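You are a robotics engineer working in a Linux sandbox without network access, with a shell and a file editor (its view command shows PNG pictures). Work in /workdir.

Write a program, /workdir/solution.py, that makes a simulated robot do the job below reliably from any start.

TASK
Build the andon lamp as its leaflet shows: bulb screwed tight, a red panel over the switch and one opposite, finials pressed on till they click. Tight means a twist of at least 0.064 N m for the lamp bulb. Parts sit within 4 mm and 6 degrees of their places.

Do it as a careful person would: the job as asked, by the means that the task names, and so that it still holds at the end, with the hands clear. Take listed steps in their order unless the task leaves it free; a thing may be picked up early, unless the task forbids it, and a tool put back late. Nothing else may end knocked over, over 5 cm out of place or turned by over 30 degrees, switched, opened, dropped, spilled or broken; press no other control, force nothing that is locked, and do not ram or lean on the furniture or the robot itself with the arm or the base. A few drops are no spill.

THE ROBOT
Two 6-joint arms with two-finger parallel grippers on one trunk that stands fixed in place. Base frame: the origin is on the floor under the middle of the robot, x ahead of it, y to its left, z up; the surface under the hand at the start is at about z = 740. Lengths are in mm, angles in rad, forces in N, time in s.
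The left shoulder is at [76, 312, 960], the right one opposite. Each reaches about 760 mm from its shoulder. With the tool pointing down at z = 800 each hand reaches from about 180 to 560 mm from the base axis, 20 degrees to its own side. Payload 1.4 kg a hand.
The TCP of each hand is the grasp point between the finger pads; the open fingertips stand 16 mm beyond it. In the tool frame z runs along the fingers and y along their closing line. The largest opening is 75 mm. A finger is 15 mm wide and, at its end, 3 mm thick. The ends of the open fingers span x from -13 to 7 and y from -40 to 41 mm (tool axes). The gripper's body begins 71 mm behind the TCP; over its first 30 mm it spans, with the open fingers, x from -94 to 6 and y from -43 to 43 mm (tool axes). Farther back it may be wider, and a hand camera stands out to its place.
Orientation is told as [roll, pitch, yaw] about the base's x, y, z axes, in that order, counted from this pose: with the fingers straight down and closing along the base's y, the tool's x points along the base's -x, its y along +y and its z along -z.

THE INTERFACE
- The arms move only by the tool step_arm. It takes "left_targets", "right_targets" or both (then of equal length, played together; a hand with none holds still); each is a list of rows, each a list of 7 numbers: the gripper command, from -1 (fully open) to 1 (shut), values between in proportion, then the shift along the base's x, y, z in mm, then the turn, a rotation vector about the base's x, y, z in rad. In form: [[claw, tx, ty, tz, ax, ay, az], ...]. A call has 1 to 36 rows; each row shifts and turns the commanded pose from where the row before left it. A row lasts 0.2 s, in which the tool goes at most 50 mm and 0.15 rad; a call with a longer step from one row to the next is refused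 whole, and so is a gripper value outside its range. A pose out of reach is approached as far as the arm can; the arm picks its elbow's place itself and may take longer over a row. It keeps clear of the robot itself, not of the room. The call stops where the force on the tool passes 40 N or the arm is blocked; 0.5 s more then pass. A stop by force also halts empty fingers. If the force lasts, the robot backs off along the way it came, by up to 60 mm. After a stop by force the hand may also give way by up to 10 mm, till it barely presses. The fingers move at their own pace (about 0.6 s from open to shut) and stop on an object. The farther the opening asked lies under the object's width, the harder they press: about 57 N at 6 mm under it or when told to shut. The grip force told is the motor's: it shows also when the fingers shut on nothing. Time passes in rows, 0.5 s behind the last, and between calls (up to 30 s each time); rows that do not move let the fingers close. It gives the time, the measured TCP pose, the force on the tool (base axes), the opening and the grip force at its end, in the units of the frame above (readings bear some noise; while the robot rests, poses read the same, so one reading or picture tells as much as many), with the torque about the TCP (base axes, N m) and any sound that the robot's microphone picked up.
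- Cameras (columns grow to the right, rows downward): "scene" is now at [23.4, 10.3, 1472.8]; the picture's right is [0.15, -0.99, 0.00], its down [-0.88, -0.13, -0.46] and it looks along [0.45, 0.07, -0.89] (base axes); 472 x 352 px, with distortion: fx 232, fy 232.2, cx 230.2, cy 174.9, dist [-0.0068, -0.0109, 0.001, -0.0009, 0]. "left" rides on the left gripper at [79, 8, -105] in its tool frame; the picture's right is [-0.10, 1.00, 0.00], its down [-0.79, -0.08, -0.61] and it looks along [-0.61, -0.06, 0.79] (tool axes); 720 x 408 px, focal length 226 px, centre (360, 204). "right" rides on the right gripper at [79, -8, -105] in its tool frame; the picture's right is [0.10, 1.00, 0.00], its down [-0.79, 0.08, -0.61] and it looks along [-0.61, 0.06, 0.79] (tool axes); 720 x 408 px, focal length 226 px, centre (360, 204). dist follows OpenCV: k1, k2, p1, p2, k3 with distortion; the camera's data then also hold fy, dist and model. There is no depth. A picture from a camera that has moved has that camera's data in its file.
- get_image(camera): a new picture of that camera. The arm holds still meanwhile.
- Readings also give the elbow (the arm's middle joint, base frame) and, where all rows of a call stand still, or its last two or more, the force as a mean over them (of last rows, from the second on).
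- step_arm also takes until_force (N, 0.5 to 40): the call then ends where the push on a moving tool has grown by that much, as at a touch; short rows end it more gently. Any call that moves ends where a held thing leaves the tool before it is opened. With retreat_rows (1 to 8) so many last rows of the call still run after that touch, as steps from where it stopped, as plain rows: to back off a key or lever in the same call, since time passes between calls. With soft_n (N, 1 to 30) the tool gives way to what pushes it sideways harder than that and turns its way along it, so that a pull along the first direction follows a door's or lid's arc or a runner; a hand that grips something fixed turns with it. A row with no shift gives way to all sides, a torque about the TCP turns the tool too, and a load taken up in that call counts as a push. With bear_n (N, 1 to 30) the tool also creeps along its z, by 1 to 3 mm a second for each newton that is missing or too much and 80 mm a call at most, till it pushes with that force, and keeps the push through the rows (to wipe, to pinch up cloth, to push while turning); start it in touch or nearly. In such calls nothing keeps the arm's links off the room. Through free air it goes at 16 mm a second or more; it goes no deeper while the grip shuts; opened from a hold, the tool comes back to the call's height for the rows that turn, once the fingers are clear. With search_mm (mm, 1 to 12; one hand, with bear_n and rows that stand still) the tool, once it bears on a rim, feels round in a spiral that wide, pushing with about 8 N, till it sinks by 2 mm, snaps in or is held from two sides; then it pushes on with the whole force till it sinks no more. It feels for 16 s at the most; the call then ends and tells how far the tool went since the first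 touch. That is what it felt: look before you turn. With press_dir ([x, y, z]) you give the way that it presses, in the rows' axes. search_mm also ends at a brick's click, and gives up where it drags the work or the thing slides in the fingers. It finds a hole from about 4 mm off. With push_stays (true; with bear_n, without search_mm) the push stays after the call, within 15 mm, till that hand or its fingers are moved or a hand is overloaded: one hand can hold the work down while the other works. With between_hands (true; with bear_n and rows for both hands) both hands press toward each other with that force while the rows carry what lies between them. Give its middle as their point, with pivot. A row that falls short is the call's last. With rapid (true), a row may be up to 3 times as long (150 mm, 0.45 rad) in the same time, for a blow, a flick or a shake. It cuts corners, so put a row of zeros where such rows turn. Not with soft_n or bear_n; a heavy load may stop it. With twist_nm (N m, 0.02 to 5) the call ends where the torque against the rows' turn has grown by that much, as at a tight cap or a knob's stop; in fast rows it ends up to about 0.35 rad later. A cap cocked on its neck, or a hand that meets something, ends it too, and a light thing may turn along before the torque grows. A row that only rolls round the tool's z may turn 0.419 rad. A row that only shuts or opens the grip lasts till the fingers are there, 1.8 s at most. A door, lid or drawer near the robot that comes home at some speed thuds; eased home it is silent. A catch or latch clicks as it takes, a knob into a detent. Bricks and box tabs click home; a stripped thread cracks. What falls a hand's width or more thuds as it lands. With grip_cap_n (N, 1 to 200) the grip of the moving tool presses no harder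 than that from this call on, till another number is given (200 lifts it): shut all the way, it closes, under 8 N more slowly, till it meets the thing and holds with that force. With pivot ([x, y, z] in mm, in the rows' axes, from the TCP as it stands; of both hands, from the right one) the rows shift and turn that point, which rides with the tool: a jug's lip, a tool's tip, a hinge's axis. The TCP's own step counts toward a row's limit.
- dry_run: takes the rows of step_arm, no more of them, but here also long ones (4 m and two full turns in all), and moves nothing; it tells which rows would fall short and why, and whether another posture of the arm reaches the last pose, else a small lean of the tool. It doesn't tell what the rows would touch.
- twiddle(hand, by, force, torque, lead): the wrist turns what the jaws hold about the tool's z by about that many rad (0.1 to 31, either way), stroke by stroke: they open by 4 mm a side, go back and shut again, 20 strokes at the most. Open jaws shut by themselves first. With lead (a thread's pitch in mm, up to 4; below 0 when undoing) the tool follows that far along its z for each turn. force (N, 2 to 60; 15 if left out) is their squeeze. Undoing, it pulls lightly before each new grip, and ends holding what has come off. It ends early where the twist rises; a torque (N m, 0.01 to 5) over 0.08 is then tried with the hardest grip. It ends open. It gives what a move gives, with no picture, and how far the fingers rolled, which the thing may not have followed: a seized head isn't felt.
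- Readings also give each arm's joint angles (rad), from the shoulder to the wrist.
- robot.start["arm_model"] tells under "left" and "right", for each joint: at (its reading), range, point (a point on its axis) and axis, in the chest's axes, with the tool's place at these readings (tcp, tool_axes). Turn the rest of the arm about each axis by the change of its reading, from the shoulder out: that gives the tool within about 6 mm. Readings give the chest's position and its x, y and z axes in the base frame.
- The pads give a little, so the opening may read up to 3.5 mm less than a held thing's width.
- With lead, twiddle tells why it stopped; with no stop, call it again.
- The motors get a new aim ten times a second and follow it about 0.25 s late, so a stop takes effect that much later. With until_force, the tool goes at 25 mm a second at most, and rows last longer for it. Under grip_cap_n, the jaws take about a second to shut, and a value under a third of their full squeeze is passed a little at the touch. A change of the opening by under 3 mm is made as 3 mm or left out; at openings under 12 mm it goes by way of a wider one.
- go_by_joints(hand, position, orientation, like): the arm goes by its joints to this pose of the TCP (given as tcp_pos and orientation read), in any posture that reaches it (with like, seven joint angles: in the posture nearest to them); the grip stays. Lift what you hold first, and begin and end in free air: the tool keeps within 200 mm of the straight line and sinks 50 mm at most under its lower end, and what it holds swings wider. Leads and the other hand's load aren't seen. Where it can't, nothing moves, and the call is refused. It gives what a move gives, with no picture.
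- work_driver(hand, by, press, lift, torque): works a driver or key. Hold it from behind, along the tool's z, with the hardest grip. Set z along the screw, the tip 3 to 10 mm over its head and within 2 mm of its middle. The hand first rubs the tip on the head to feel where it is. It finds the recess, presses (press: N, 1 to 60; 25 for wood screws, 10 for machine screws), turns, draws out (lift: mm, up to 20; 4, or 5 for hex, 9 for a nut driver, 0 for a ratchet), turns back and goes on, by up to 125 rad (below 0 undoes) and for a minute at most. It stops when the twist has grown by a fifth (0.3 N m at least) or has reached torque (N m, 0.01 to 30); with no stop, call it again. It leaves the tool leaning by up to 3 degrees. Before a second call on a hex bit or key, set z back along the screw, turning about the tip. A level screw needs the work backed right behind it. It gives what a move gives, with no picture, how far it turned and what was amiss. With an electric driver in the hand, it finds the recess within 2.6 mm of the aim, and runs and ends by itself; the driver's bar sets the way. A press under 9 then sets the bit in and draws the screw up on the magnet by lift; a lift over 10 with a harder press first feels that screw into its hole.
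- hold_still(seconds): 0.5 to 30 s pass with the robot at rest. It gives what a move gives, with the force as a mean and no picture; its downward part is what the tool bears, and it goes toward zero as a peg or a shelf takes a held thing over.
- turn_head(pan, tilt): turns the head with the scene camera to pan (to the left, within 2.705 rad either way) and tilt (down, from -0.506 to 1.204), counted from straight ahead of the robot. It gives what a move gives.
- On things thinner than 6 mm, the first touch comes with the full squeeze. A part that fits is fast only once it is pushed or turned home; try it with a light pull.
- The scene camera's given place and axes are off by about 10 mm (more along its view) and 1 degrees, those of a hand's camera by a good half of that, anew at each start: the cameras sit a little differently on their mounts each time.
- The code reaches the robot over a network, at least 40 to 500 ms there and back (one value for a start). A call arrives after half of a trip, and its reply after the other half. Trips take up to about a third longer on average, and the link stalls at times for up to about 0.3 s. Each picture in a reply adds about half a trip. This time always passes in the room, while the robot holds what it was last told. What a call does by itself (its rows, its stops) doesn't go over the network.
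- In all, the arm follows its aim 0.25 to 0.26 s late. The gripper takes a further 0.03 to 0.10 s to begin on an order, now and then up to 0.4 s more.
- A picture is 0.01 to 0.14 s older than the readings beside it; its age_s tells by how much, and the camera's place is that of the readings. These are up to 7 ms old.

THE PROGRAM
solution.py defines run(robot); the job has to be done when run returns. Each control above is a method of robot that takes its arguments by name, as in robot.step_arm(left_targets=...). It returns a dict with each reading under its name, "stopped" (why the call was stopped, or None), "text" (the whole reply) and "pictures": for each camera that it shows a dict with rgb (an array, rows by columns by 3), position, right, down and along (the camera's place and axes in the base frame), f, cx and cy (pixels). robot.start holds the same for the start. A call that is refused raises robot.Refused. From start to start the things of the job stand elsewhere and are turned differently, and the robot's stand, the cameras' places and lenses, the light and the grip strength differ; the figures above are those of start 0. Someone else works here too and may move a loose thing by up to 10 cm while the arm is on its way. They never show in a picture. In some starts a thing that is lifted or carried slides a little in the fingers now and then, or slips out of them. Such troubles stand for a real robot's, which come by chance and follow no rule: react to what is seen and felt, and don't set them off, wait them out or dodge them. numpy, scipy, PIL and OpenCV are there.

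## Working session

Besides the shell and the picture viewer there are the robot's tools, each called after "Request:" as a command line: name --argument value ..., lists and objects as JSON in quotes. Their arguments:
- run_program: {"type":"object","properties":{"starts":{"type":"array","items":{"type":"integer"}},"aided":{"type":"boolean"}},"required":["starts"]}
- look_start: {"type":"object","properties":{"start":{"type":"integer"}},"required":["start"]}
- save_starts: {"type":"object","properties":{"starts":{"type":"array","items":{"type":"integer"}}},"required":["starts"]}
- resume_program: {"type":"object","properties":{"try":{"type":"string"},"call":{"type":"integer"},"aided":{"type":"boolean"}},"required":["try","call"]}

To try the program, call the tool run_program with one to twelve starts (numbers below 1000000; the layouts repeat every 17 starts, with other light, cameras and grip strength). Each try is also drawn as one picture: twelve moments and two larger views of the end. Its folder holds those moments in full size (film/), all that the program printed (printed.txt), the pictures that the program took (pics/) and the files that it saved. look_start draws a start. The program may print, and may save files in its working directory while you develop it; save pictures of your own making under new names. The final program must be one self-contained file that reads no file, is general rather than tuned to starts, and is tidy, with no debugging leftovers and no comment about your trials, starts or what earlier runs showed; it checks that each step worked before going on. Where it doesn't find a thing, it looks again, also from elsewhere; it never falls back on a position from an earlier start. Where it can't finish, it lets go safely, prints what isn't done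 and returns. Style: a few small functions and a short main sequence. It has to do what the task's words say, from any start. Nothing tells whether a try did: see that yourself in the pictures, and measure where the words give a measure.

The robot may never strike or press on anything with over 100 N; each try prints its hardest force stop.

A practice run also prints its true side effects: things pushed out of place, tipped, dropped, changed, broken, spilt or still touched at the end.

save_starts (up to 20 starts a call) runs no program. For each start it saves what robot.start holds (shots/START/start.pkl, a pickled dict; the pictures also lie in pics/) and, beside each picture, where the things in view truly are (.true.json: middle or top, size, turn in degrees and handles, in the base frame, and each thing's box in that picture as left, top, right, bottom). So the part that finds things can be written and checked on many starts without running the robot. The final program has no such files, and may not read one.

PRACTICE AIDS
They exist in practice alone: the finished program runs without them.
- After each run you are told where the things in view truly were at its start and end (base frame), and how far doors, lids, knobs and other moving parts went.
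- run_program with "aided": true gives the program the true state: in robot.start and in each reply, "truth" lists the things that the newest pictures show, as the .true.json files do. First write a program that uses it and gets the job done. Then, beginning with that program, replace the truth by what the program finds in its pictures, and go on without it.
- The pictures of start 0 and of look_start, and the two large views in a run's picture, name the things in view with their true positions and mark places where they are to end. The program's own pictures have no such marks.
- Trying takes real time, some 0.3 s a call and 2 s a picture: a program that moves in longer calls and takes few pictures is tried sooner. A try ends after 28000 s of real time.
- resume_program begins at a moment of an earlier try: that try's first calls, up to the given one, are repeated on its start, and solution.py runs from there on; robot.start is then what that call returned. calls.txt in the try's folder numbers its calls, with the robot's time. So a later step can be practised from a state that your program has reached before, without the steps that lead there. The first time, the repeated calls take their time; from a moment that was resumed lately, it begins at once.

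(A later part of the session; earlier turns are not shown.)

```bash
cd /workdir && cat src/c_vision.py src/k_seats.py
```

```text
# ---------------------------------------------------------------- fitting models to pictures

class View:
    """One picture, with the pose of the camera that took it."""

    def __init__(self, picture):
        self.f, self.centre = picture["f"], np.array([picture["cx"], picture["cy"]]) - 0.5
        self.rgb = picture["rgb"]
        if "dist" in picture:
            K = np.array([[self.f, 0, self.centre[0]], [0, self.f, self.centre[1]], [0, 0, 1]])
            self.rgb = cv2.undistort(self.rgb, K, np.array(picture["dist"]))
        self.size = np.array(self.rgb.shape[1::-1])
        self.told = frame(*(unit(np.array(picture[k])) for k in ("right", "down", "along")),
                          picture["position"])
        self.pose = self.told
        self.blurred = {}

    def smooth(self, sigma):
        if sigma not in self.blurred:
            self.blurred[sigma] = cv2.GaussianBlur(self.rgb.astype(np.float32), (0, 0), sigma)
        return self.blurred[sigma]

    def sample(self, uv, sigma=0.6):
        """Colours at the pixels uv[rows, columns]."""
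        uv = uv.astype(np.float32)
        return cv2.remap(self.smooth(sigma), uv[..., 0], uv[..., 1], cv2.INTER_LINEAR,
                         borderMode=cv2.BORDER_REPLICATE)

    def sees(self, bodies):
        """The bodies of the world in the camera's frame."""
        world = inv(self.pose)
        return [(shape, world @ T) for shape, T in bodies]

    def project(self, p):
        return self.centre + self.f * p[..., :2] / np.maximum(p[..., 2:], 1.0)

    def rays(self, uv):
        return np.c_[(uv - self.centre) / self.f, np.ones(len(uv))]

    def holds(self, uv, border=3):
        return ((uv > border) & (uv < self.size - 1 - border)).all(-1)

    def cast(self, bodies, uv):
        """Depth, body, material and normal of what each pixel shows.

        bodies lists (shape, pose in the camera's frame).
        """
        planes = np.concatenate([s.planes_at(T) for s, T in bodies]).astype(np.float32)
        corners = np.concatenate([apply(T, s.corners) for s, T in bodies])
        owner = np.concatenate([np.full(len(s.planes), i) for i, (s, _) in enumerate(bodies)])
        materials = np.concatenate([s.material for s, _ in bodies])
        seen, ahead = self.project(corners), corners[..., 2] > 1
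        low = np.where(ahead.all(1)[:, None], seen.min(1), -np.inf)
        high = np.where(ahead.all(1)[:, None], seen.max(1), np.inf)
        u, v = uv[:, :1], uv[:, 1:]
        ray, solid = np.nonzero((u > low[:, 0]) & (u < high[:, 0]) & (v > low[:, 1])
                                & (v < high[:, 1]) & ahead.any(1))
        p = planes[solid]
        slope = (p[..., :3] @ self.rays(uv).astype(np.float32)[ray, :, None])[..., 0] + 1e-12
        reach = -p[..., 3] / slope
        entry = np.where(slope < 0, reach, -1e9)
        near = entry.max(1)
        hits = np.flatnonzero((near < np.where(slope > 0, reach, 1e9).min(1)) & (near > 1))
        hits = hits[np.argsort(-near[hits])]
        depth, body = np.full(len(uv), 1e4), np.full(len(uv), -1)
        material, normal = np.zeros(len(uv), int), np.zeros((len(uv), 3))
        depth[ray[hits]], body[ray[hits]] = near[hits], owner[solid[hits]]
        material[ray[hits]] = materials[solid[hits]]
        normal[ray[hits]] = p[hits, entry[hits].argmax(1), :3]
        return depth, body, material, normal


def edge_points(view, shape, T, spacing):
    """Points along the edges of a body that face the camera, with the edges' directions."""
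    a, b = apply(T, shape.edges[:, 0]), apply(T, shape.edges[:, 1])
    normals = shape.edges[:, 2:] @ T[:3, :3].T
    facing = np.einsum("ijk,ik->ij", normals, a) < 0
    sharp = (normals[:, 0] * normals[:, 1]).sum(1) < 0.6
    wanted = (facing[:, 0] != facing[:, 1]) | (facing.all(1) & sharp)
    pixels = norm(np.cross(b - a, unit(a + b)), axis=1) * view.f / np.maximum(norm(a + b, axis=1) / 2, 50)
    total = np.cumsum(np.minimum(pixels, 600) * wanted)
    marks = np.arange(spacing / 2, total[-1], spacing)
    edge = np.searchsorted(total, marks)
    along = (total[edge] - marks) / np.minimum(pixels, 600)[edge]
    start, span = shape.edges[edge, 0], shape.edges[edge, 1] - shape.edges[edge, 0]
    return start + along[:, None] * span, unit(span)


class Outline:
    """The visible edge points of some bodies in a view, with the colour step expected at each."""

    def __init__(self, view, bodies, others, spacing):
        self.view = view
        found = [edge_points(view, shape, T, spacing) for shape, T in bodies]
        body = np.concatenate([np.full(len(p), i) for i, (p, _) in enumerate(found)])
        local = np.concatenate([p for p, _ in found])
        point = np.concatenate([apply(T, p) for (_, T), (p, _) in zip(bodies, found)])
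        way = np.concatenate([d @ T[:3, :3].T for (_, T), (_, d) in zip(bodies, found)])
        uv = view.project(point)
        normal = unit(view.project(point + 0.1 * way) - uv) @ [[0, 1], [-1, 0]]
        keep = np.flatnonzero(view.holds(uv) & (point[:, 2] > 20))
        offsets = np.array([-1.6, -0.1, 0.1, 1.6])[:, None, None]
        probes = (uv[keep] + offsets * normal[keep]).reshape(-1, 2)
        depth, owner, material, face = (a.reshape(4, len(keep), *a.shape[1:])
                                        for a in view.cast(bodies + others, probes))
        up = inv(view.pose)[:3, 2]
        colour = LOG_COLOUR[material] + np.where(owner < 0, 0, 0.35 * (face @ up - 1))[..., None]
        step, at_edge = colour[3] - colour[0], colour[2] - colour[1]
        z = point[keep, 2]
        own = ((owner[1:3] == body[keep]) & (abs(depth[1:3] - z) < 1 + 0.01 * z)).any(0)
        own &= depth[1:3].min(0) > z - 1 - 0.01 * z
        jump = abs(depth[2] - depth[1]) > 4 + 0.02 * z
        fold = (face[1] * face[2]).sum(1) < 0.6
        good = own & ((norm(at_edge, axis=1) > 0.15) | jump | fold) & (norm(step - at_edge, axis=1) < 0.65)
        good &= (material[[0, 3]] != MATERIAL["black"]).any(0)
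        backdrop = (owner[[0, 3]] < 0).any(0)
        self.signed = (norm(step, axis=1) > np.where(backdrop, 0.9, 0.3))[good]
        shadow = 0.8 * (owner[3] == body[keep]) - 0.8 * (owner[0] == body[keep])
        self.steps = unit(np.array([step, step + shadow[:, None]])[:, good])
        self.weight = np.where(norm(step, axis=1) > 0.3, 1.0, np.where(backdrop, 0.6, 0.3))[good]
        keep = keep[good]
        self.body, self.local, self.normal = body[keep], local[keep], normal[keep]

    def __len__(self):
        return len(self.body)

    def pixels(self, poses):
        T = np.array(poses)[self.body]
        return self.view.project(np.einsum("nij,nj->ni", T[:, :3, :3], self.local) + T[:, :3, 3])

    def contrast(self, before, after):
        """How much the colours on the two sides of each point look like its edge, with or without a shadow."""
        step = np.log((after + 25) / (before + 25))
        along = np.maximum(*(np.einsum("nkc,nc->nk", step, expected) for expected in self.steps))
        size = np.sqrt(np.einsum("nkc,nkc->nk", step, step))
        return np.where(self.signed[:, None], np.maximum(along, 0), size)

    def scores(self, uv, sigma):
        """Edge scores from 0 to 1 at trial pixels uv[point, trial]."""
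        reach = max(1.0, sigma) * self.normal[:, None]
        c = self.contrast(self.view.sample(uv - reach, sigma), self.view.sample(uv + reach, sigma))
        return c / (c + 0.25)

    def measure(self, uv, reach):
        """Offset along the normal to the nearest good edge, and the trust in it."""
        s = np.arange(-reach - 1.5, reach + 1.51, 0.25)
        line = uv[:, None] + s[:, None] * self.normal[:, None]
        side = self.normal[:, None, ::-1] * [1, -1]
        colours = sum(self.view.sample(line + k * side) for k in (-1, 0, 1)) / 3
        before, after, s = colours[:, :-6], colours[:, 6:], s[3:-3]
        contrast = self.contrast(before, after)
        slope = norm(after - before, axis=2) * (contrast > 0.02)
        peak = (slope[:, 1:-1] >= slope[:, :-2]) & (slope[:, 1:-1] > slope[:, 2:])
        merit = peak * np.sqrt(contrast[:, 1:-1]) * np.exp(-0.5 * (s[1:-1] / (0.7 * reach)) ** 2)
        i, k = np.arange(len(uv)), merit.argmax(1) + 1
        low, mid, high = slope[i, k - 1], slope[i, k], slope[i, k + 1]
        offset = s[k] + 0.125 * np.clip((high - low) / (2 * mid - low - high + 1e-6), -1, 1)
        trust = np.clip((contrast[i, k] - 0.04) / 0.2, 0, 1) * (merit.max(1) > 0)
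        return offset, trust


class Fit:
    """Fits the numbers x of a model to pictures, given a normal prior about zero.

    model(x) gives, for each view, the (shape, pose in the camera's frame) to be
    matched; others holds what may hide them or lie behind them.  faith tells how
    much each body counts in the fine fit.
    """

    def __init__(self, views, model, others, sigma, spacing=4.0, faith=None):
        self.views, self.model, self.others, self.spacing = views, model, others, spacing
        self.faith = np.ones(99) if faith is None else np.array(faith)
        sigma = np.array(sigma, float)
        self.root = np.diag(sigma) if sigma.ndim == 1 else np.linalg.cholesky(sigma)
        self.y = np.zeros(len(sigma))
        self.information = np.eye(len(sigma))

    @property
    def x(self):
        return self.root @ self.y

    @property
    def covariance(self):
        return self.root @ inv(self.information) @ self.root.T

    def trace(self, spacing):
        outlines = [Outline(view, bodies, others, spacing)
                    for view, bodies, others in zip(self.views, self.model(self.x), self.others)]
        self.outlines = outlines
        return sum(map(len, outlines)) > 3

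    def pixels(self, y):
        return [o.pixels([T for _, T in bodies])
                for o, bodies in zip(self.outlines, self.model(self.root @ y))]

    def linearised(self):
        """For each view that shows something: outline, pixels and their derivatives."""
        uv = self.pixels(self.y)
        moved = [self.pixels(self.y + 0.01 * e) for e in np.eye(len(self.y))]
        return [(o, uv[i], np.stack([100 * (m[i] - uv[i]) for m in moved], -1))
                for i, o in enumerate(self.outlines) if len(o)]

    def search(self, blurs=(3.0, 2.0, 1.2), trials=400, spread=1.0):
        """Coarse alignment by sampling, from blurred to sharp."""
        cover = np.eye(len(self.y)) * spread ** 2
        for sigma in blurs:
            if not self.trace(2 * self.spacing):
                break
            terms, mean = self.linearised(), np.zeros(len(self.y))
            total = sum(o.weight.sum() for o, _, _ in terms)
            for _ in range(3):
                steps = RANDOM.multivariate_normal(mean, cover, trials)
                steps[0] = mean
                score = sum(o.weight @ o.scores(uv[:, None] + (J @ steps.T).transpose(0, 2, 1), sigma)
                            for o, uv, J in terms) / total
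                best = steps[np.argsort(0.003 * ((self.y + steps) ** 2).sum(1) - score)[:trials // 20]]
                mean = best[:trials // 60].mean(0)
                cover = 0.3 * cover + (best - mean).T @ (best - mean) / len(best)
            self.y = self.y + mean
        return self

    def unsure(self):
        """By about how many pixels the prior leaves the outlines open."""
        if not self.trace(3 * self.spacing):
            return 0
        return np.percentile(np.concatenate([norm(J, axis=(1, 2)) for _, _, J in self.linearised()]), 80)

    def align(self):
        """Searches as widely as the prior asks for, then refines."""
        unsure = self.unsure()
        blurs = [blur for blur in (8, 5, 3, 2, 1.2) if blur < 0.8 * unsure]
        return self.search(blurs, 900 if unsure > 8 else 300).refine()

    def refine(self, reaches=(3.0, 2.0, 1.5)):
        """Robust least squares on the edges found near the model's own."""
        for reach in reaches:
            if not self.trace(self.spacing):
                break
            terms = self.linearised()
            J = np.concatenate([np.einsum("ni,nik->nk", o.normal, D) for o, _, D in terms])
            offset, trust = np.concatenate([o.measure(uv, reach) for o, uv, _ in terms], axis=1)
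            trust = trust * np.concatenate([self.faith[o.body] * o.weight / np.sqrt(1 + np.bincount(o.body)[o.body] / 60)
                                            for o, _, _ in terms])
            step = np.zeros(len(self.y))
            for scale in reach * np.array([0.6, 0.4, 0.3, 0.3]):
                w = trust / (1 + ((offset - J @ step) / scale) ** 2) ** 2 / 0.7 ** 2
                self.information = np.eye(len(step)) + J.T @ (w[:, None] * J)
                step = np.linalg.solve(self.information, J.T @ (w * offset) - self.y)
            self.y = self.y + step
        return self

    def support(self):
        """For each body: the share of its visible outline that the pictures confirm, and its length."""
        self.trace(self.spacing)
        count = len(self.model(self.x)[0])
        found, total = np.zeros(count), np.zeros(count)
        for o, uv in zip(self.outlines, self.pixels(self.y)):
            if len(o):
                offset, trust = o.measure(uv, 2.0)
                found += np.bincount(o.body, o.weight * trust * np.exp(-(offset / 0.9) ** 2), count)
                total += np.bincount(o.body, o.weight, count)
        return found / (total + 2), total * self.spacing


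# ---------------------------------------------------------------- the lamp as the leaflet shows it

POST_FOOT, POST_TOP = BASE_TOP - 19.6, BASE_TOP + 125.2


class Seat:
    """Where a part belongs on the base.

    The part begins to go in at the height entry above that place, and is let go at one of the drops.
    A part with no lead-in goes in corner first: slopes tell how it leans for that, along x and y.
    """

    def __init__(self, base, kind, place, entry, across=False, drops=(0,), posts=(), slopes=(0, 0)):
        self.base, self.kind, self.entry, self.drops, self.posts = base, kind, entry, drops, posts
        self.local, self.slopes = pose(place, across * np.pi / 2 * Z), np.array([*slopes, 0])
        self.part, self.fast = None, kind not in ("bulb", "finial")

    @property
    def pose(self):
        """The seat follows the base, and the posts that it rests on."""
        T = self.base.pose @ self.local
        if not self.posts or not all(seat.part for seat in self.posts):
            return T
        tops = np.array([apply(seat.part.pose, 70 * Z) for seat in self.posts])
        ought = np.array([apply(seat.pose, 70 * Z) for seat in self.posts])
        span, usual = tops[-1] - tops[0], ought[-1] - ought[0]
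        return nudged(T, np.r_[(tops - ought).mean(0)[:2], 0, 0, 0, np.cross(usual, span)[2] / 110 ** 2])

    def aside(self):
        """A panel waits a little inward of its seat, clear of the pins."""
        return -14 * unit((self.pose - self.base.pose)[:3, 3] * [1, 1, 0]) * ("panel" in self.kind)

    def best_move(self, bench, part, options):
        return cheapest(best_move(bench, part, options, alike(self.kind, raised(self.pose, drop)),
                                  self.entry + HOVER - drop, 3 * rank) for rank, drop in enumerate(self.drops))


def lamp_seats(base):
    """All seats in the order of the leaflet."""
    seat = functools.partial(Seat, base)
    posts = {(a, b): seat("post", (55 * a, 55 * b, POST_FOOT + 88), 19.6, slopes=(0.07, 0.07)) for a, b in CORNERS}
    seats = [seat("battery", (0, 0, POCKET_FLOOR + 8.1), 16.5, True, (7, 10), slopes=(0.045, 0.03)),
             seat("holder", (0, 0, RECESS_FLOOR + 15.5), 5.6, slopes=(0.028, 0.028)),
             seat("bulb", (0, 0, RECESS_FLOOR + 31 + 18), 13.3, slopes=(0.1, 0.1)), *posts.values()]

    def sides(kind, height, entry, across, drop):
        way = np.array([across, not across])
        return [seat(kind, (*(55 * s * way), height), entry, across, (0, drop),
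                     [posts[(s, t) if across else (t, s)] for t in (1, -1)], 0.07 * ~way * ("panel" in kind))
                for s in (1, -1)]

    seats += sides("red panel", BASE_TOP + 62.5, 124.5, True, 20) + sides("cream panel", BASE_TOP + 62.5, 124.5, False, 20)
    seats += sides("plain rail", POST_TOP + 5.5, 31.5, False, 18) + sides("lipped rail", POST_TOP + 11, 20.5, True, 13)
    return seats + [seat("finial", (55 * a, 55 * b, POST_TOP + 23 + 9.1), 8.5, posts=[post])
                    for (a, b), post in posts.items()]
```

```bash
cd /workdir && cat src/g_bench.py src/l_survey.py src/p_job.py src/z_main.py
```

```text
# ---------------------------------------------------------------- the bench and what is on it

PARKED = np.array([-0.72, -0.05, 1.55, 1.4, 1.57, -0.3])
LIFT = 30.0
SEEN_TWICE = np.array([1.0, 1.0, 0.8, 0.02, 0.02, 0.02])
IN_RACK = np.array([0.8, 1.5, 0.3, 0.004, 0.02, 0.01])
NUDGED = np.array([2.0, 2.0, 0.015])
STANDING = np.array([0.5, 0.5, 0.3, 0.004, 0.004, 0.02])


class Thing:
    """Something on the bench, with the covariance of its pose.  While it is held, its pose is in the tool's frame.

    A part that lies loose has a rest, which is its way of lying; lift is the height at which it comes free.
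    """

    def __init__(self, kind, T, spread=SEEN_TWICE, landmark=False):
        self.kind, self.shape, self.pose = kind, SHAPES[kind], T
        self.cover, self.landmark, self.seated = np.diag(np.square(spread)), landmark, False
        self.rest, self.lift, self.doubted, self.unseen, self.balks = None, LIFT, False, 0, 0


def kit():
    """The things whose places on the board are given."""
    things = [Thing("table", np.eye(4)), Thing("bin", np.eye(4))]
    things += [Thing(kind, np.eye(4), landmark=True) for kind in ("board", "stands", "base")]
    things += [Thing("post", pose([*stand, 88]), STANDING, True) for stand in STANDS]
    return things + [Thing(kind, pose([*rack, 62], np.pi / 2 * Z), IN_RACK)
                     for kind, rack in zip(2 * ["red panel", "cream panel"], RACKS)]


class Bench:
    """The robot's picture of the bench, kept up to date with its cameras."""

    def __init__(self, robot):
        self.robot, self.things = robot, kit()
        self.arms = [Arm(robot, "left"), Arm(robot, "right")]
        self.head_error, self.astray = np.eye(4), []
        self.base = next(thing for thing in self.things if thing.kind == "base")
        self.base.seated, self.lamp_cover = True, np.diag(NUDGED ** 2) / 25
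        self.seats = lamp_seats(self.base)

    def other(self, arm):
        return self.arms[arm is self.arms[0]]

    def held(self):
        return self.arms[0].held or self.arms[1].held

    def next_seat(self, kind):
        return next(seat for seat in self.seats if seat.kind == kind and not seat.part)

    def lose(self, part, place):
        """Forgets a part that is not where it was, and notes where to look for it."""
        self.things = [thing for thing in self.things if thing is not part]
        self.astray.append((part.kind, place))
        for seat in self.seats:
            seat.part = None if seat.part is part else seat.part

    def loose(self):
        return [t for t in self.things if t.rest is not None and t not in (arm.held for arm in self.arms)]

    def bodies(self, without=()):
        """Shapes and poses of the things that no hand holds."""
        left_out = [*without, *(arm.held for arm in self.arms)]
        return [(thing.shape, thing.pose) for thing in self.things if thing not in left_out]

    def arm_bodies(self, arm):
        forearm, wrist, tool = arm.frames(arm.q)
        hand = arm.hand() + [(BRACKET, np.eye(4))]
        return [(shape, tool @ T) for shape, T in hand] + list(zip(LIMBS, (forearm, wrist)))

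    def obstacles(self, without=(), more=()):
        """What stands on the table and the board."""
        floor = [t for t in self.things if t.kind in ("table", "board")]
        return Obstacles(self.bodies([*without, *floor]) + list(more))

    def travel(self, arm, goal, shake=True):
        """Takes an arm to joint angles on a free way, once the other arm is parked."""
        other = self.other(arm)
        if abs(other.q - PARKED).max() > 0.1 and goal is not PARKED:
            self.travel(other, PARKED, shake=False)
        obstacles, load = Obstacles(self.bodies() + self.arm_bodies(other), ROOMY), arm.held and (arm.held.shape, arm.held.pose)
        width = max(arm.width, OPEN * (1 - arm.claw) / 2)
        arm.move(route(arm, goal, lambda q: arm_clearance(arm, q, obstacles, width, load)), shake)

    def match(self, arm, view, spread, free, marks):
        """Fits the tool's pose, the lamp's slide and the poses of the free things to a hand camera's picture."""
        tool, eye = arm.tool, inv(arm.mount)

        def model(x):
            world = eye @ inv(nudged(tool, x[:6]))
            lamp = world @ self.lamp_slide(x[6:9])
            poses = [nudged(t.pose, step) for t, step in zip(free, x[9:].reshape(-1, 6))] + [t.pose for t in marks]
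            return [[(t.shape, (lamp if t.seated else world) @ T) for t, T in zip([*free, *marks], poses)]]

        rest = self.bodies([*free, *marks]) + self.arm_bodies(self.other(arm))
        hand = arm.hand() + ([(arm.held.shape, arm.held.pose)] if arm.held else [])
        others = [(shape, eye @ inv(tool) @ T) for shape, T in rest] + [(shape, eye @ T) for shape, T in hand]
        prior = block_diag(spread, self.lamp_cover, *(t.cover + 1e-8 * np.eye(6) for t in free))
        faith = [1] * len(free) + [1 if t.landmark else 0.01 for t in marks]
        lost, fits = np.trace(spread[3:, 3:]) > 0.02 ** 2, []
        for attempt in range(10 if lost else 1):
            fit = Fit([view], model, [others], prior, faith=faith)
            fit.y[:6] = RANDOM.normal(0, 1, 6) * (attempt > 0)
            fit.share, fit.length = fit.align().support()
            fit.quality = fit.share @ (fit.length * faith) / (fit.length @ faith + 50)
            fit.good, fit.lost = bool(fit.quality > (0.55 if lost else 0.28)), lost
            fits.append(fit)
            if fit.quality > 0.65:
                break
        return max(fits, key=lambda fit: fit.quality)

    def look(self, arm, free=(), view=None):
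        """Takes a picture, and corrects the poses of the arm, the lamp and the free things by it."""
        fresh, view = not view, view or arm.picture()
        spread, gain = arm.doubt()
        marks = [t for t in self.things if t.kind not in ("table", "bin") and t not in [*free, self.held()]]
        view.pose = arm.tool @ arm.mount
        view.others = view.sees([body for a in self.arms for body in self.arm_bodies(a)])
        fit = self.match(arm, view, spread, free, marks)
        lamp = fit.length * [t.seated for t in [*free, *marks]]
        view.placed, view.lamp_amiss = fit.good, lamp.sum() > 400 and fit.share @ lamp < 0.27 * lamp.sum()
        view.quality, view.lamp = fit.quality, (round(fit.share @ lamp / (lamp.sum() + 1), 2), round(lamp.sum()))  #dbg
        if fresh and view.lamp_amiss and not fit.lost and self.find_lamp(view):
            return self.look(arm, free, view)
        for k, thing in enumerate(free):
            thing.pose = nudged(thing.pose, fit.x[6 * k + 9:6 * k + 15])
            thing.share, thing.length = fit.share[k], fit.length[k]
        if view.placed:
            arm.learn(fit.x[:6], spread - fit.covariance[:6, :6], gain)
            self.move_lamp(self.lamp_slide(fit.x[6:9]))
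            self.lamp_cover = fit.covariance[6:9, 6:9] + np.diag(NUDGED ** 2) / 400
        view.pose = arm.tool @ arm.mount
        return view

    def find_lamp(self, view):
        """Searches a picture for a lamp that was pushed aside; tells whether it was found."""
        seated = [thing for thing in self.things if thing.seated]
        others = view.sees(self.bodies(seated)) + view.others

        def model(x):
            return [view.sees([(t.shape, self.lamp_slide(x) @ t.pose) for t in seated])]

        for attempt in range(24):
            fit = Fit([view], model, [others], [55, 55, 0.2])
            fit.y = RANDOM.normal(0, min(attempt / 8, 1), 3)
            share, length = fit.search((8, 5, 3, 2, 1.2), 300, 0.4).refine().support()
            if share @ length > 0.5 * length.sum() + 60:
                print("  LAMP FOUND", fit.x * [1, 1, 1000], attempt, round(share @ length / length.sum(), 2))  #dbg
                self.move_lamp(self.lamp_slide(fit.x))
                self.lamp_cover = np.diag(NUDGED ** 2)
                return True
        print("  lamp not found", view.lamp)  #dbg
        return False

    def lamp_slide(self, step):
        """The motion of the lamp when it slides and turns on the board."""
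        return self.base.pose @ pose([*step[:2], 0], step[2] * Z) @ inv(self.base.pose)

    def move_lamp(self, motion):
        for thing in self.things:
            if thing.seated:
                thing.pose = motion @ thing.pose

    def head_view(self):
        view = View(self.robot.get_image(camera="scene")["pictures"]["scene"])
        view.pose = self.head_error @ self.arms[0].stand @ view.told
        view.others = view.sees([body for arm in self.arms for body in self.arm_bodies(arm)])
        return view

    def find_board(self, view):
        """Sets the world frame from a picture of the head camera."""
        bodies = [(t.shape, t.pose) for t in self.things if t.kind != "table"]
        for _ in range(12):
            guess = pose([RANDOM.normal(465, 25), RANDOM.uniform(-100, 200), 751])
            view.pose = inv(guess) @ view.told

            def model(x):
                return [[(shape, inv(view.pose) @ pose(x[:3], x[3:]) @ T) for shape, T in bodies]]

            fit = Fit([view], model, [[(SHAPES["table"], inv(view.pose))]], [45, 70, 12, 0.015, 0.015, 0.04])
            share, _ = fit.search((8, 5, 3, 2, 1.2), 1200).refine().support()
            if share[3] > 0.5 and share.mean() > 0.4:
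                world = guess @ pose(fit.x[:3], fit.x[3:])
                scale = (view.told[2, 3] - 751) / (view.told[2, 3] - world[2, 3])
                upright = pose(view.told[:3, 3] + scale * (world - view.told)[:3, 3], twist(world)[5] * Z)
                self.head_error = inv(world) @ upright
                for arm in self.arms:
                    arm.stand = inv(upright)
                view.pose = inv(world) @ view.told
                return True
        return False

    def find_leaflet(self, view):
        others = [(shape, inv(view.pose) @ T) for shape, T in self.bodies()]
        best = 0, pose([150, 40, TABLE_TOP])
        for y in (-60, 10, 80, 150):
            def at(x):
                return pose([200 + x[0], y + x[1], TABLE_TOP], x[2] * Z)

            fit = Fit([view], lambda x: [[(SHAPES["leaflet"], inv(view.pose) @ at(x))]], [others], [30, 40, 0.08])
            share = fit.search((6, 3, 1.5)).refine().support()[0][0]
            if share > max(best[0], 0.4):
                best = share, at(fit.x)
        self.things.append(Thing("leaflet", best[1]))


def calibrate_mount(arm, views, widths):
    """Finds where the camera sits on the hand from the gripper's outline in its own pictures."""
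    def model(x):
        return [[(shape, inv(nudged(arm.mount, x)) @ T) for shape, T in arm.hand(w)[:3]] for w in widths]

    others = [[(MOTOR, inv(arm.mount))]] * len(views)
    fits = [Fit(views, model, others, [5, 5, 5, 0.008, 0.008, 0.008]).search((8, 5, 3, 2)).refine((4, 3, 2, 1.5))
            for _ in range(3)]
    best = max(fits, key=lambda fit: fit.support()[0].mean())
    arm.mount = nudged(arm.mount, best.x)


# ---------------------------------------------------------------- searching the bench

KIT = {"battery": 1, "holder": 1, "bulb": 1, "plain rail": 2, "lipped rail": 2, "finial": 4,
       "post": 4, "red panel": 2, "cream panel": 2}


def missing(bench, kind):
    return KIT[kind] - sum(thing.kind == kind for thing in bench.things)


def glance(bench, points, wish, distance, arms=None, liking=lambda eye: 1):
    """A picture from where a hand shows most of the points wished for, in a list that is empty if there is none."""
    arm, q = best_viewpoint(bench, arms or bench.arms, points, wish, distance, liking)
    if not arm:
        return []
    bench.travel(arm, q, shake=False)
    view = bench.look(arm)
    return [study(bench, view)] if view.placed else []


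def close_view(bench, part, earlier):
    """A glance at a part from near by, and from another side than the earlier ones."""
    def liking(eye):
        sides = [norm(np.cross(unit(eye - middle), unit(view.pose[:3, 3] - middle))) for view in earlier]
        return min(sides + [0.75]) / norm(eye - middle)

    middle, points = part.pose[:3, 3], apply(part.pose, skin(part.shape, 6))
    points = points[RANDOM.choice(len(points), 40)]
    return glance(bench, points, np.ones(40), (150, 300), liking=liking)


def examine(bench, part):
    """Measures a part by close pictures from two sides; tells whether it is there, and forgets it if not."""
    views, part.doubted = [], False
    for least in (POSSIBLE, LIKELY):
        views += close_view(bench, part, views) or close_view(bench, part, views)
        if views:
            bench.things.remove(part)
            if part.rest is None:
                found = fitted(part.kind, part.pose, LYING_ASLANT / 2, views, bench.bodies())
            else:
                found = detect(bench, part.kind, views, floor_grid(bench, 4, part.pose[:3, 3], 35), part)
            print("  examined", part.kind, part.pose[:3, 3].round(), [(round(v.quality, 2), round(norm((v.pose - part.pose)[:3, 3]))) for v in views], found and (found.pose[:3, 3].round(), found.rest, getattr(found, "flat", 0), round(np.degrees(np.arccos(found.pose[2, 2].clip(-1, 1)))), round(found.share, 2), round(found.merit, 2), true(part.kind, found.pose[:3, 3])))  #dbg
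            keep(bench, part, views, found)  #dbg
            if not found or found.merit < least:
                return False
            part.pose, part.rest = found.pose, found.rest
            bench.things.append(part)
    return True


def note_parts(bench, kind, views, places):
    """Adds the missing parts of a kind that the pictures show; gives the places that are still open."""
    doubts = 0
    while missing(bench, kind) and views and doubts < 2:
        part = detect(bench, kind, views, places)
        if not part or part.merit < POSSIBLE:
            break
        print("  found", kind, part.pose[:3, 3].round(), part.rest, round(part.merit, 2), true(kind, part.pose[:3, 3]))  #dbg
        bench.things.append(part)
        if not examine(bench, part):
            doubts, places = doubts + 1, places[norm(places - part.pose[:3, 3], axis=1) > 30]
    return places


def look_round(bench, kinds, centre, radius, batches, views=()):
    """Takes batches of pictures round a point from ever new places, till no part of these kinds is missing."""
    points, views = floor_grid(bench, 20, centre, radius), list(views)
    points = points[bench.obstacles().gaps(points) > 5]
    wish, places = np.ones(len(points)), dict.fromkeys(kinds, floor_grid(bench, 4, centre, radius))
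    for shots in batches if len(points) else ():
        if any(missing(bench, kind) for kind in kinds):
            for view in (view for _ in range(shots) for view in glance(bench, points, wish, (185, 380))):
                wish *= 1 - 0.97 * insight(view, view.pose, points, view.sees(bench.bodies()) + view.others)
                views.append(view)
            places = {kind: note_parts(bench, kind, views[-9:], places[kind]) for kind in kinds}
    return views


def catch_up(bench):
    """Examines the parts that are in doubt, and looks for those that went astray round where they were."""
    if bench.held():
        return
    for part in [thing for thing in bench.things if thing.doubted]:
        if not examine(bench, part):
            bench.lose(part, part.pose[:3, 3])
    while bench.astray:
        kind, place = bench.astray.pop()
        look_round(bench, [kind], place, 150, (2, 2, 2))


def calibrate(bench):
    """Parks the arms, and finds where their cameras sit."""
    start = bench.robot.start
    for arm in bench.arms:
        arm.claw, arm.lens = 0.6, View(start["pictures"][arm.name])
        arm.move([PARKED])
        calibrate_mount(arm, [arm.lens, arm.picture()], [start[arm.name + "_grip_width"], arm.width])
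    return True


def find_board(bench):
    """Finds the board and the leaflet with the head camera."""
    for pan, tilt in ((None, None), (0.1, 1.0), (-0.2, 0.9), (0.4, 0.9)):
        if pan is not None:
            bench.robot.turn_head(pan=pan, tilt=tilt)
        view = bench.head_view()
        if bench.find_board(view):
            bench.find_leaflet(view)
            bench.overview = study(bench, view)
            return True
    raise Setback("the board with the lamp base is not in sight")


def get_bearings(bench, arm):
    """Shows the board to a hand's camera from high up, for a first measure of the arm's errors."""
    corners = np.c_[70 * np.array(CORNERS), np.full(4, BASE_TOP + 1)]
    if not glance(bench, corners, np.ones(4), (330, 420), [arm]):
        raise Setback(f"the {arm.name} hand's camera does not find the board")
    return True


def redness(bench, panel, views):
    """How red the pictures show the faces of a panel."""
    points = apply(panel.pose, np.array(list(itertools.product(range(-35, 36, 7), (-2.1, 2.1), range(-48, 49, 8)))))
    red, total = 0, 1e-6
    for view in views:
        shown = insight(view, view.pose, points, view.sees(bench.bodies()) + view.others)
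        red, total = red + shown @ probe(view, points[None])[0][0, :, 0], total + shown.sum()
    return red / total


def survey(bench):
    """Looks for all loose parts, and tells the red panels from the cream ones."""
    views = look_round(bench, KIT, 0 * X, 700, (6, 3, 3), [bench.overview])
    panels = sorted((t for t in bench.things if "panel" in t.kind), key=lambda panel: -redness(bench, panel, views))
    print("  panels", [(p.kind[0], round(redness(bench, p, views), 2)) for p in panels])  #dbg
    for panel, kind in zip(panels, 2 * ["red panel"] + 2 * ["cream panel"]):
        panel.kind, panel.shape = kind, SHAPES[kind]
    return True


# ---------------------------------------------------------------- the steps of the job

FINISHED_LAMP = Shape(box("dark", 150, 150, (0, 200)))
EASY_REACH, MOST_DRAWN, HARD_TO_TAKE = 450, 40, 10


def carry(bench, move, seat=None):
    """Carries a move out."""
    if move.cost == np.inf:
        raise Setback("no hand finds a way to do it")
    print("  move", move.part.kind, move.arm.name, round(move.cost, 1), move.part.pose[:3, 3], "to", move.goal[:3, 3], move.rest, np.degrees(np.arccos(-np.array([(T @ move.hold["tool"])[2, 2] for T in (move.part.pose, move.goal)]).clip(-1, 1))).round(), move.hold["width"].round())  #dbg
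    if not move.arm.held:
        take(bench, move)
    if move.rest is None:
        put_in(bench, seat, move)
    else:
        put_down(bench, move)


def parts_for(bench, kind):
    """The parts of a kind that are still to go in; if none is known, the whole bench is searched."""
    def known():
        return [thing for thing in bench.things if thing.kind == kind and not thing.seated]

    if not known():
        look_round(bench, [kind], 0 * X, 700, (5, 3, 3, 3))
    if not known():
        raise Setback(f"no {kind} is in sight")
    return known()


def way_to_free(bench, part, move):
    """The move, or if that is dear, one that clears the way to the part."""
    others = in_the_way(bench, part) if move.cost > 20 and not bench.held() else ()
    return cheapest(way_aside(bench, other, [part]) for other in others) if others else move


def next_move(bench, seat):
    """The best move towards filling a seat: into the seat, to a handier place, or out of the way."""
    held = bench.held()
    if held and held.kind != seat.kind:
        return way_aside(bench, held)
    parts = [held] if held else parts_for(bench, seat.kind)
    move = cheapest(seat.best_move(bench, part, first_holds(bench, part)) for part in parts)
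    move.cost += 3 * held.balks if held else 0
    if move.cost > 9:
        move = cheapest([move] + [way_aside(bench, part) for part in parts])
    part = move.part or parts[RANDOM.integers(len(parts))]
    move = way_to_free(bench, part, move)
    part.doubted = move.cost == np.inf and not held
    return move


def fill(bench, seat):
    """One step towards a seat with its part in it and made fast; tells whether it is so."""
    catch_up(bench)
    if not seat.part:
        carry(bench, next_move(bench, seat), seat)
    elif not seat.fast:
        (screw_bulb if seat.kind == "bulb" else press_finial)(bench, seat)
    return seat.part and seat.fast


def shut_in(bench, part, home):
    """Whether the lamp, as it will be when a part's turn comes, keeps the hands from that part."""
    order = [seat.kind for seat in bench.seats]
    gone = [t for t in bench.things if t.kind in order[:order.index(part.kind)]] + [part, bench.base]
    lamp = SHAPES["base"] if order.index(part.kind) < 3 else FINISHED_LAMP
    return (norm((part.pose - home)[:2, 3]) < 260
            and pick_price(bench, part, bench.obstacles(gone, [(lamp, home)])) > HARD_TO_TAKE
            > pick_price(bench, part, bench.obstacles(t for t in bench.things if t.kind in HOLDS)))


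def make_room(bench):
    """One step towards a base within easy reach, with no part left where the lamp would shut it in."""
    catch_up(bench)
    if bench.held():
        return carry(bench, way_aside(bench, bench.held()))
    drawn = np.clip(inv(bench.arms[0].stand)[0, 3] - EASY_REACH, 0, MOST_DRAWN)
    goal = home = pose(-drawn * (drawn > 15) * X)
    trapped = [part for part in bench.loose() if shut_in(bench, part, home)]
    for part in trapped:
        bare = bench.obstacles([part, bench.base], [(SHAPES["base"], home)])
        if part.pose[0, 3] > 60 and abs(part.pose[1, 3]) < 130 and pick_price(bench, part, bare) > HARD_TO_TAKE / 2:
            goal = pose(-60 * X) @ home
    if norm((goal - bench.base.pose)[:2, 3]) > 8:
        track = Obstacles([(SHAPES["base"], goal), (SHAPES["base"], bench.base.pose)])
        for part in bench.loose():
            if track.clearance(part.shape, part.pose[None], 5)[0] < 12:
                return carry(bench, way_aside(bench, part))
        return slide_base(bench, goal)
    if trapped:
        return carry(bench, way_to_free(bench, trapped[0], way_aside(bench, trapped[0])))
    return True


def stand_clear(bench):
    """Puts back what a hand still holds, and parks the arms."""
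    for arm in sorted(bench.arms, key=lambda arm: arm.held is None):
        if arm.held:
            put_down(bench, arm.way_back)
        bench.travel(arm, PARKED, shake=False)
    return True


def persist(bench, name, tries, step, *details):
    """Repeats a step, through all setbacks, till it tells that it is done; tells whether it came to that."""
    trouble = "it takes too many moves"
    for _ in range(tries):
        try:
            if step(bench, *details):
                return True
        except (Setback, bench.robot.Refused) as setback:
            print("  setback:", setback)  #dbg
            trouble = setback
        for arm in (arm for arm in bench.arms if arm.lost_hold()):
            bench.lose(arm.held, (arm.tool @ arm.held.pose)[:3, 3])
            arm.held = None
    print(f"Could not {name}: {trouble}.")
    return False


def run(robot):
    bench = Bench(robot)
    bench = resume(bench)  #dbg
    verbs = {"bulb": "screw in", "finial": "press on"}
    job = [(f"{verbs.get(seat.kind, 'put in')} a {seat.kind}", 20, fill, seat) for seat in bench.seats]
    steps = [("calibrate the cameras", 2, calibrate), ("find the board", 2, find_board)]
    steps += [("get a hand's bearings", 6, get_bearings, arm) for arm in bench.arms]
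    steps += [("find the parts", 4, survey), ("make room", 20, make_room), *job]
    steps = steps[len(steps) - getattr(bench, "left", len(steps)):]  #dbg
    while steps and persist(bench, *steps[0]):
        steps.pop(0)
        checkpoint(bench, steps)  #dbg
    if steps:
        print("Not done:", ", ".join(name for name, *_ in steps[-len(job):]))
    persist(bench, "draw the hands clear", 6, stand_clear)
    report(bench)  #dbg
```

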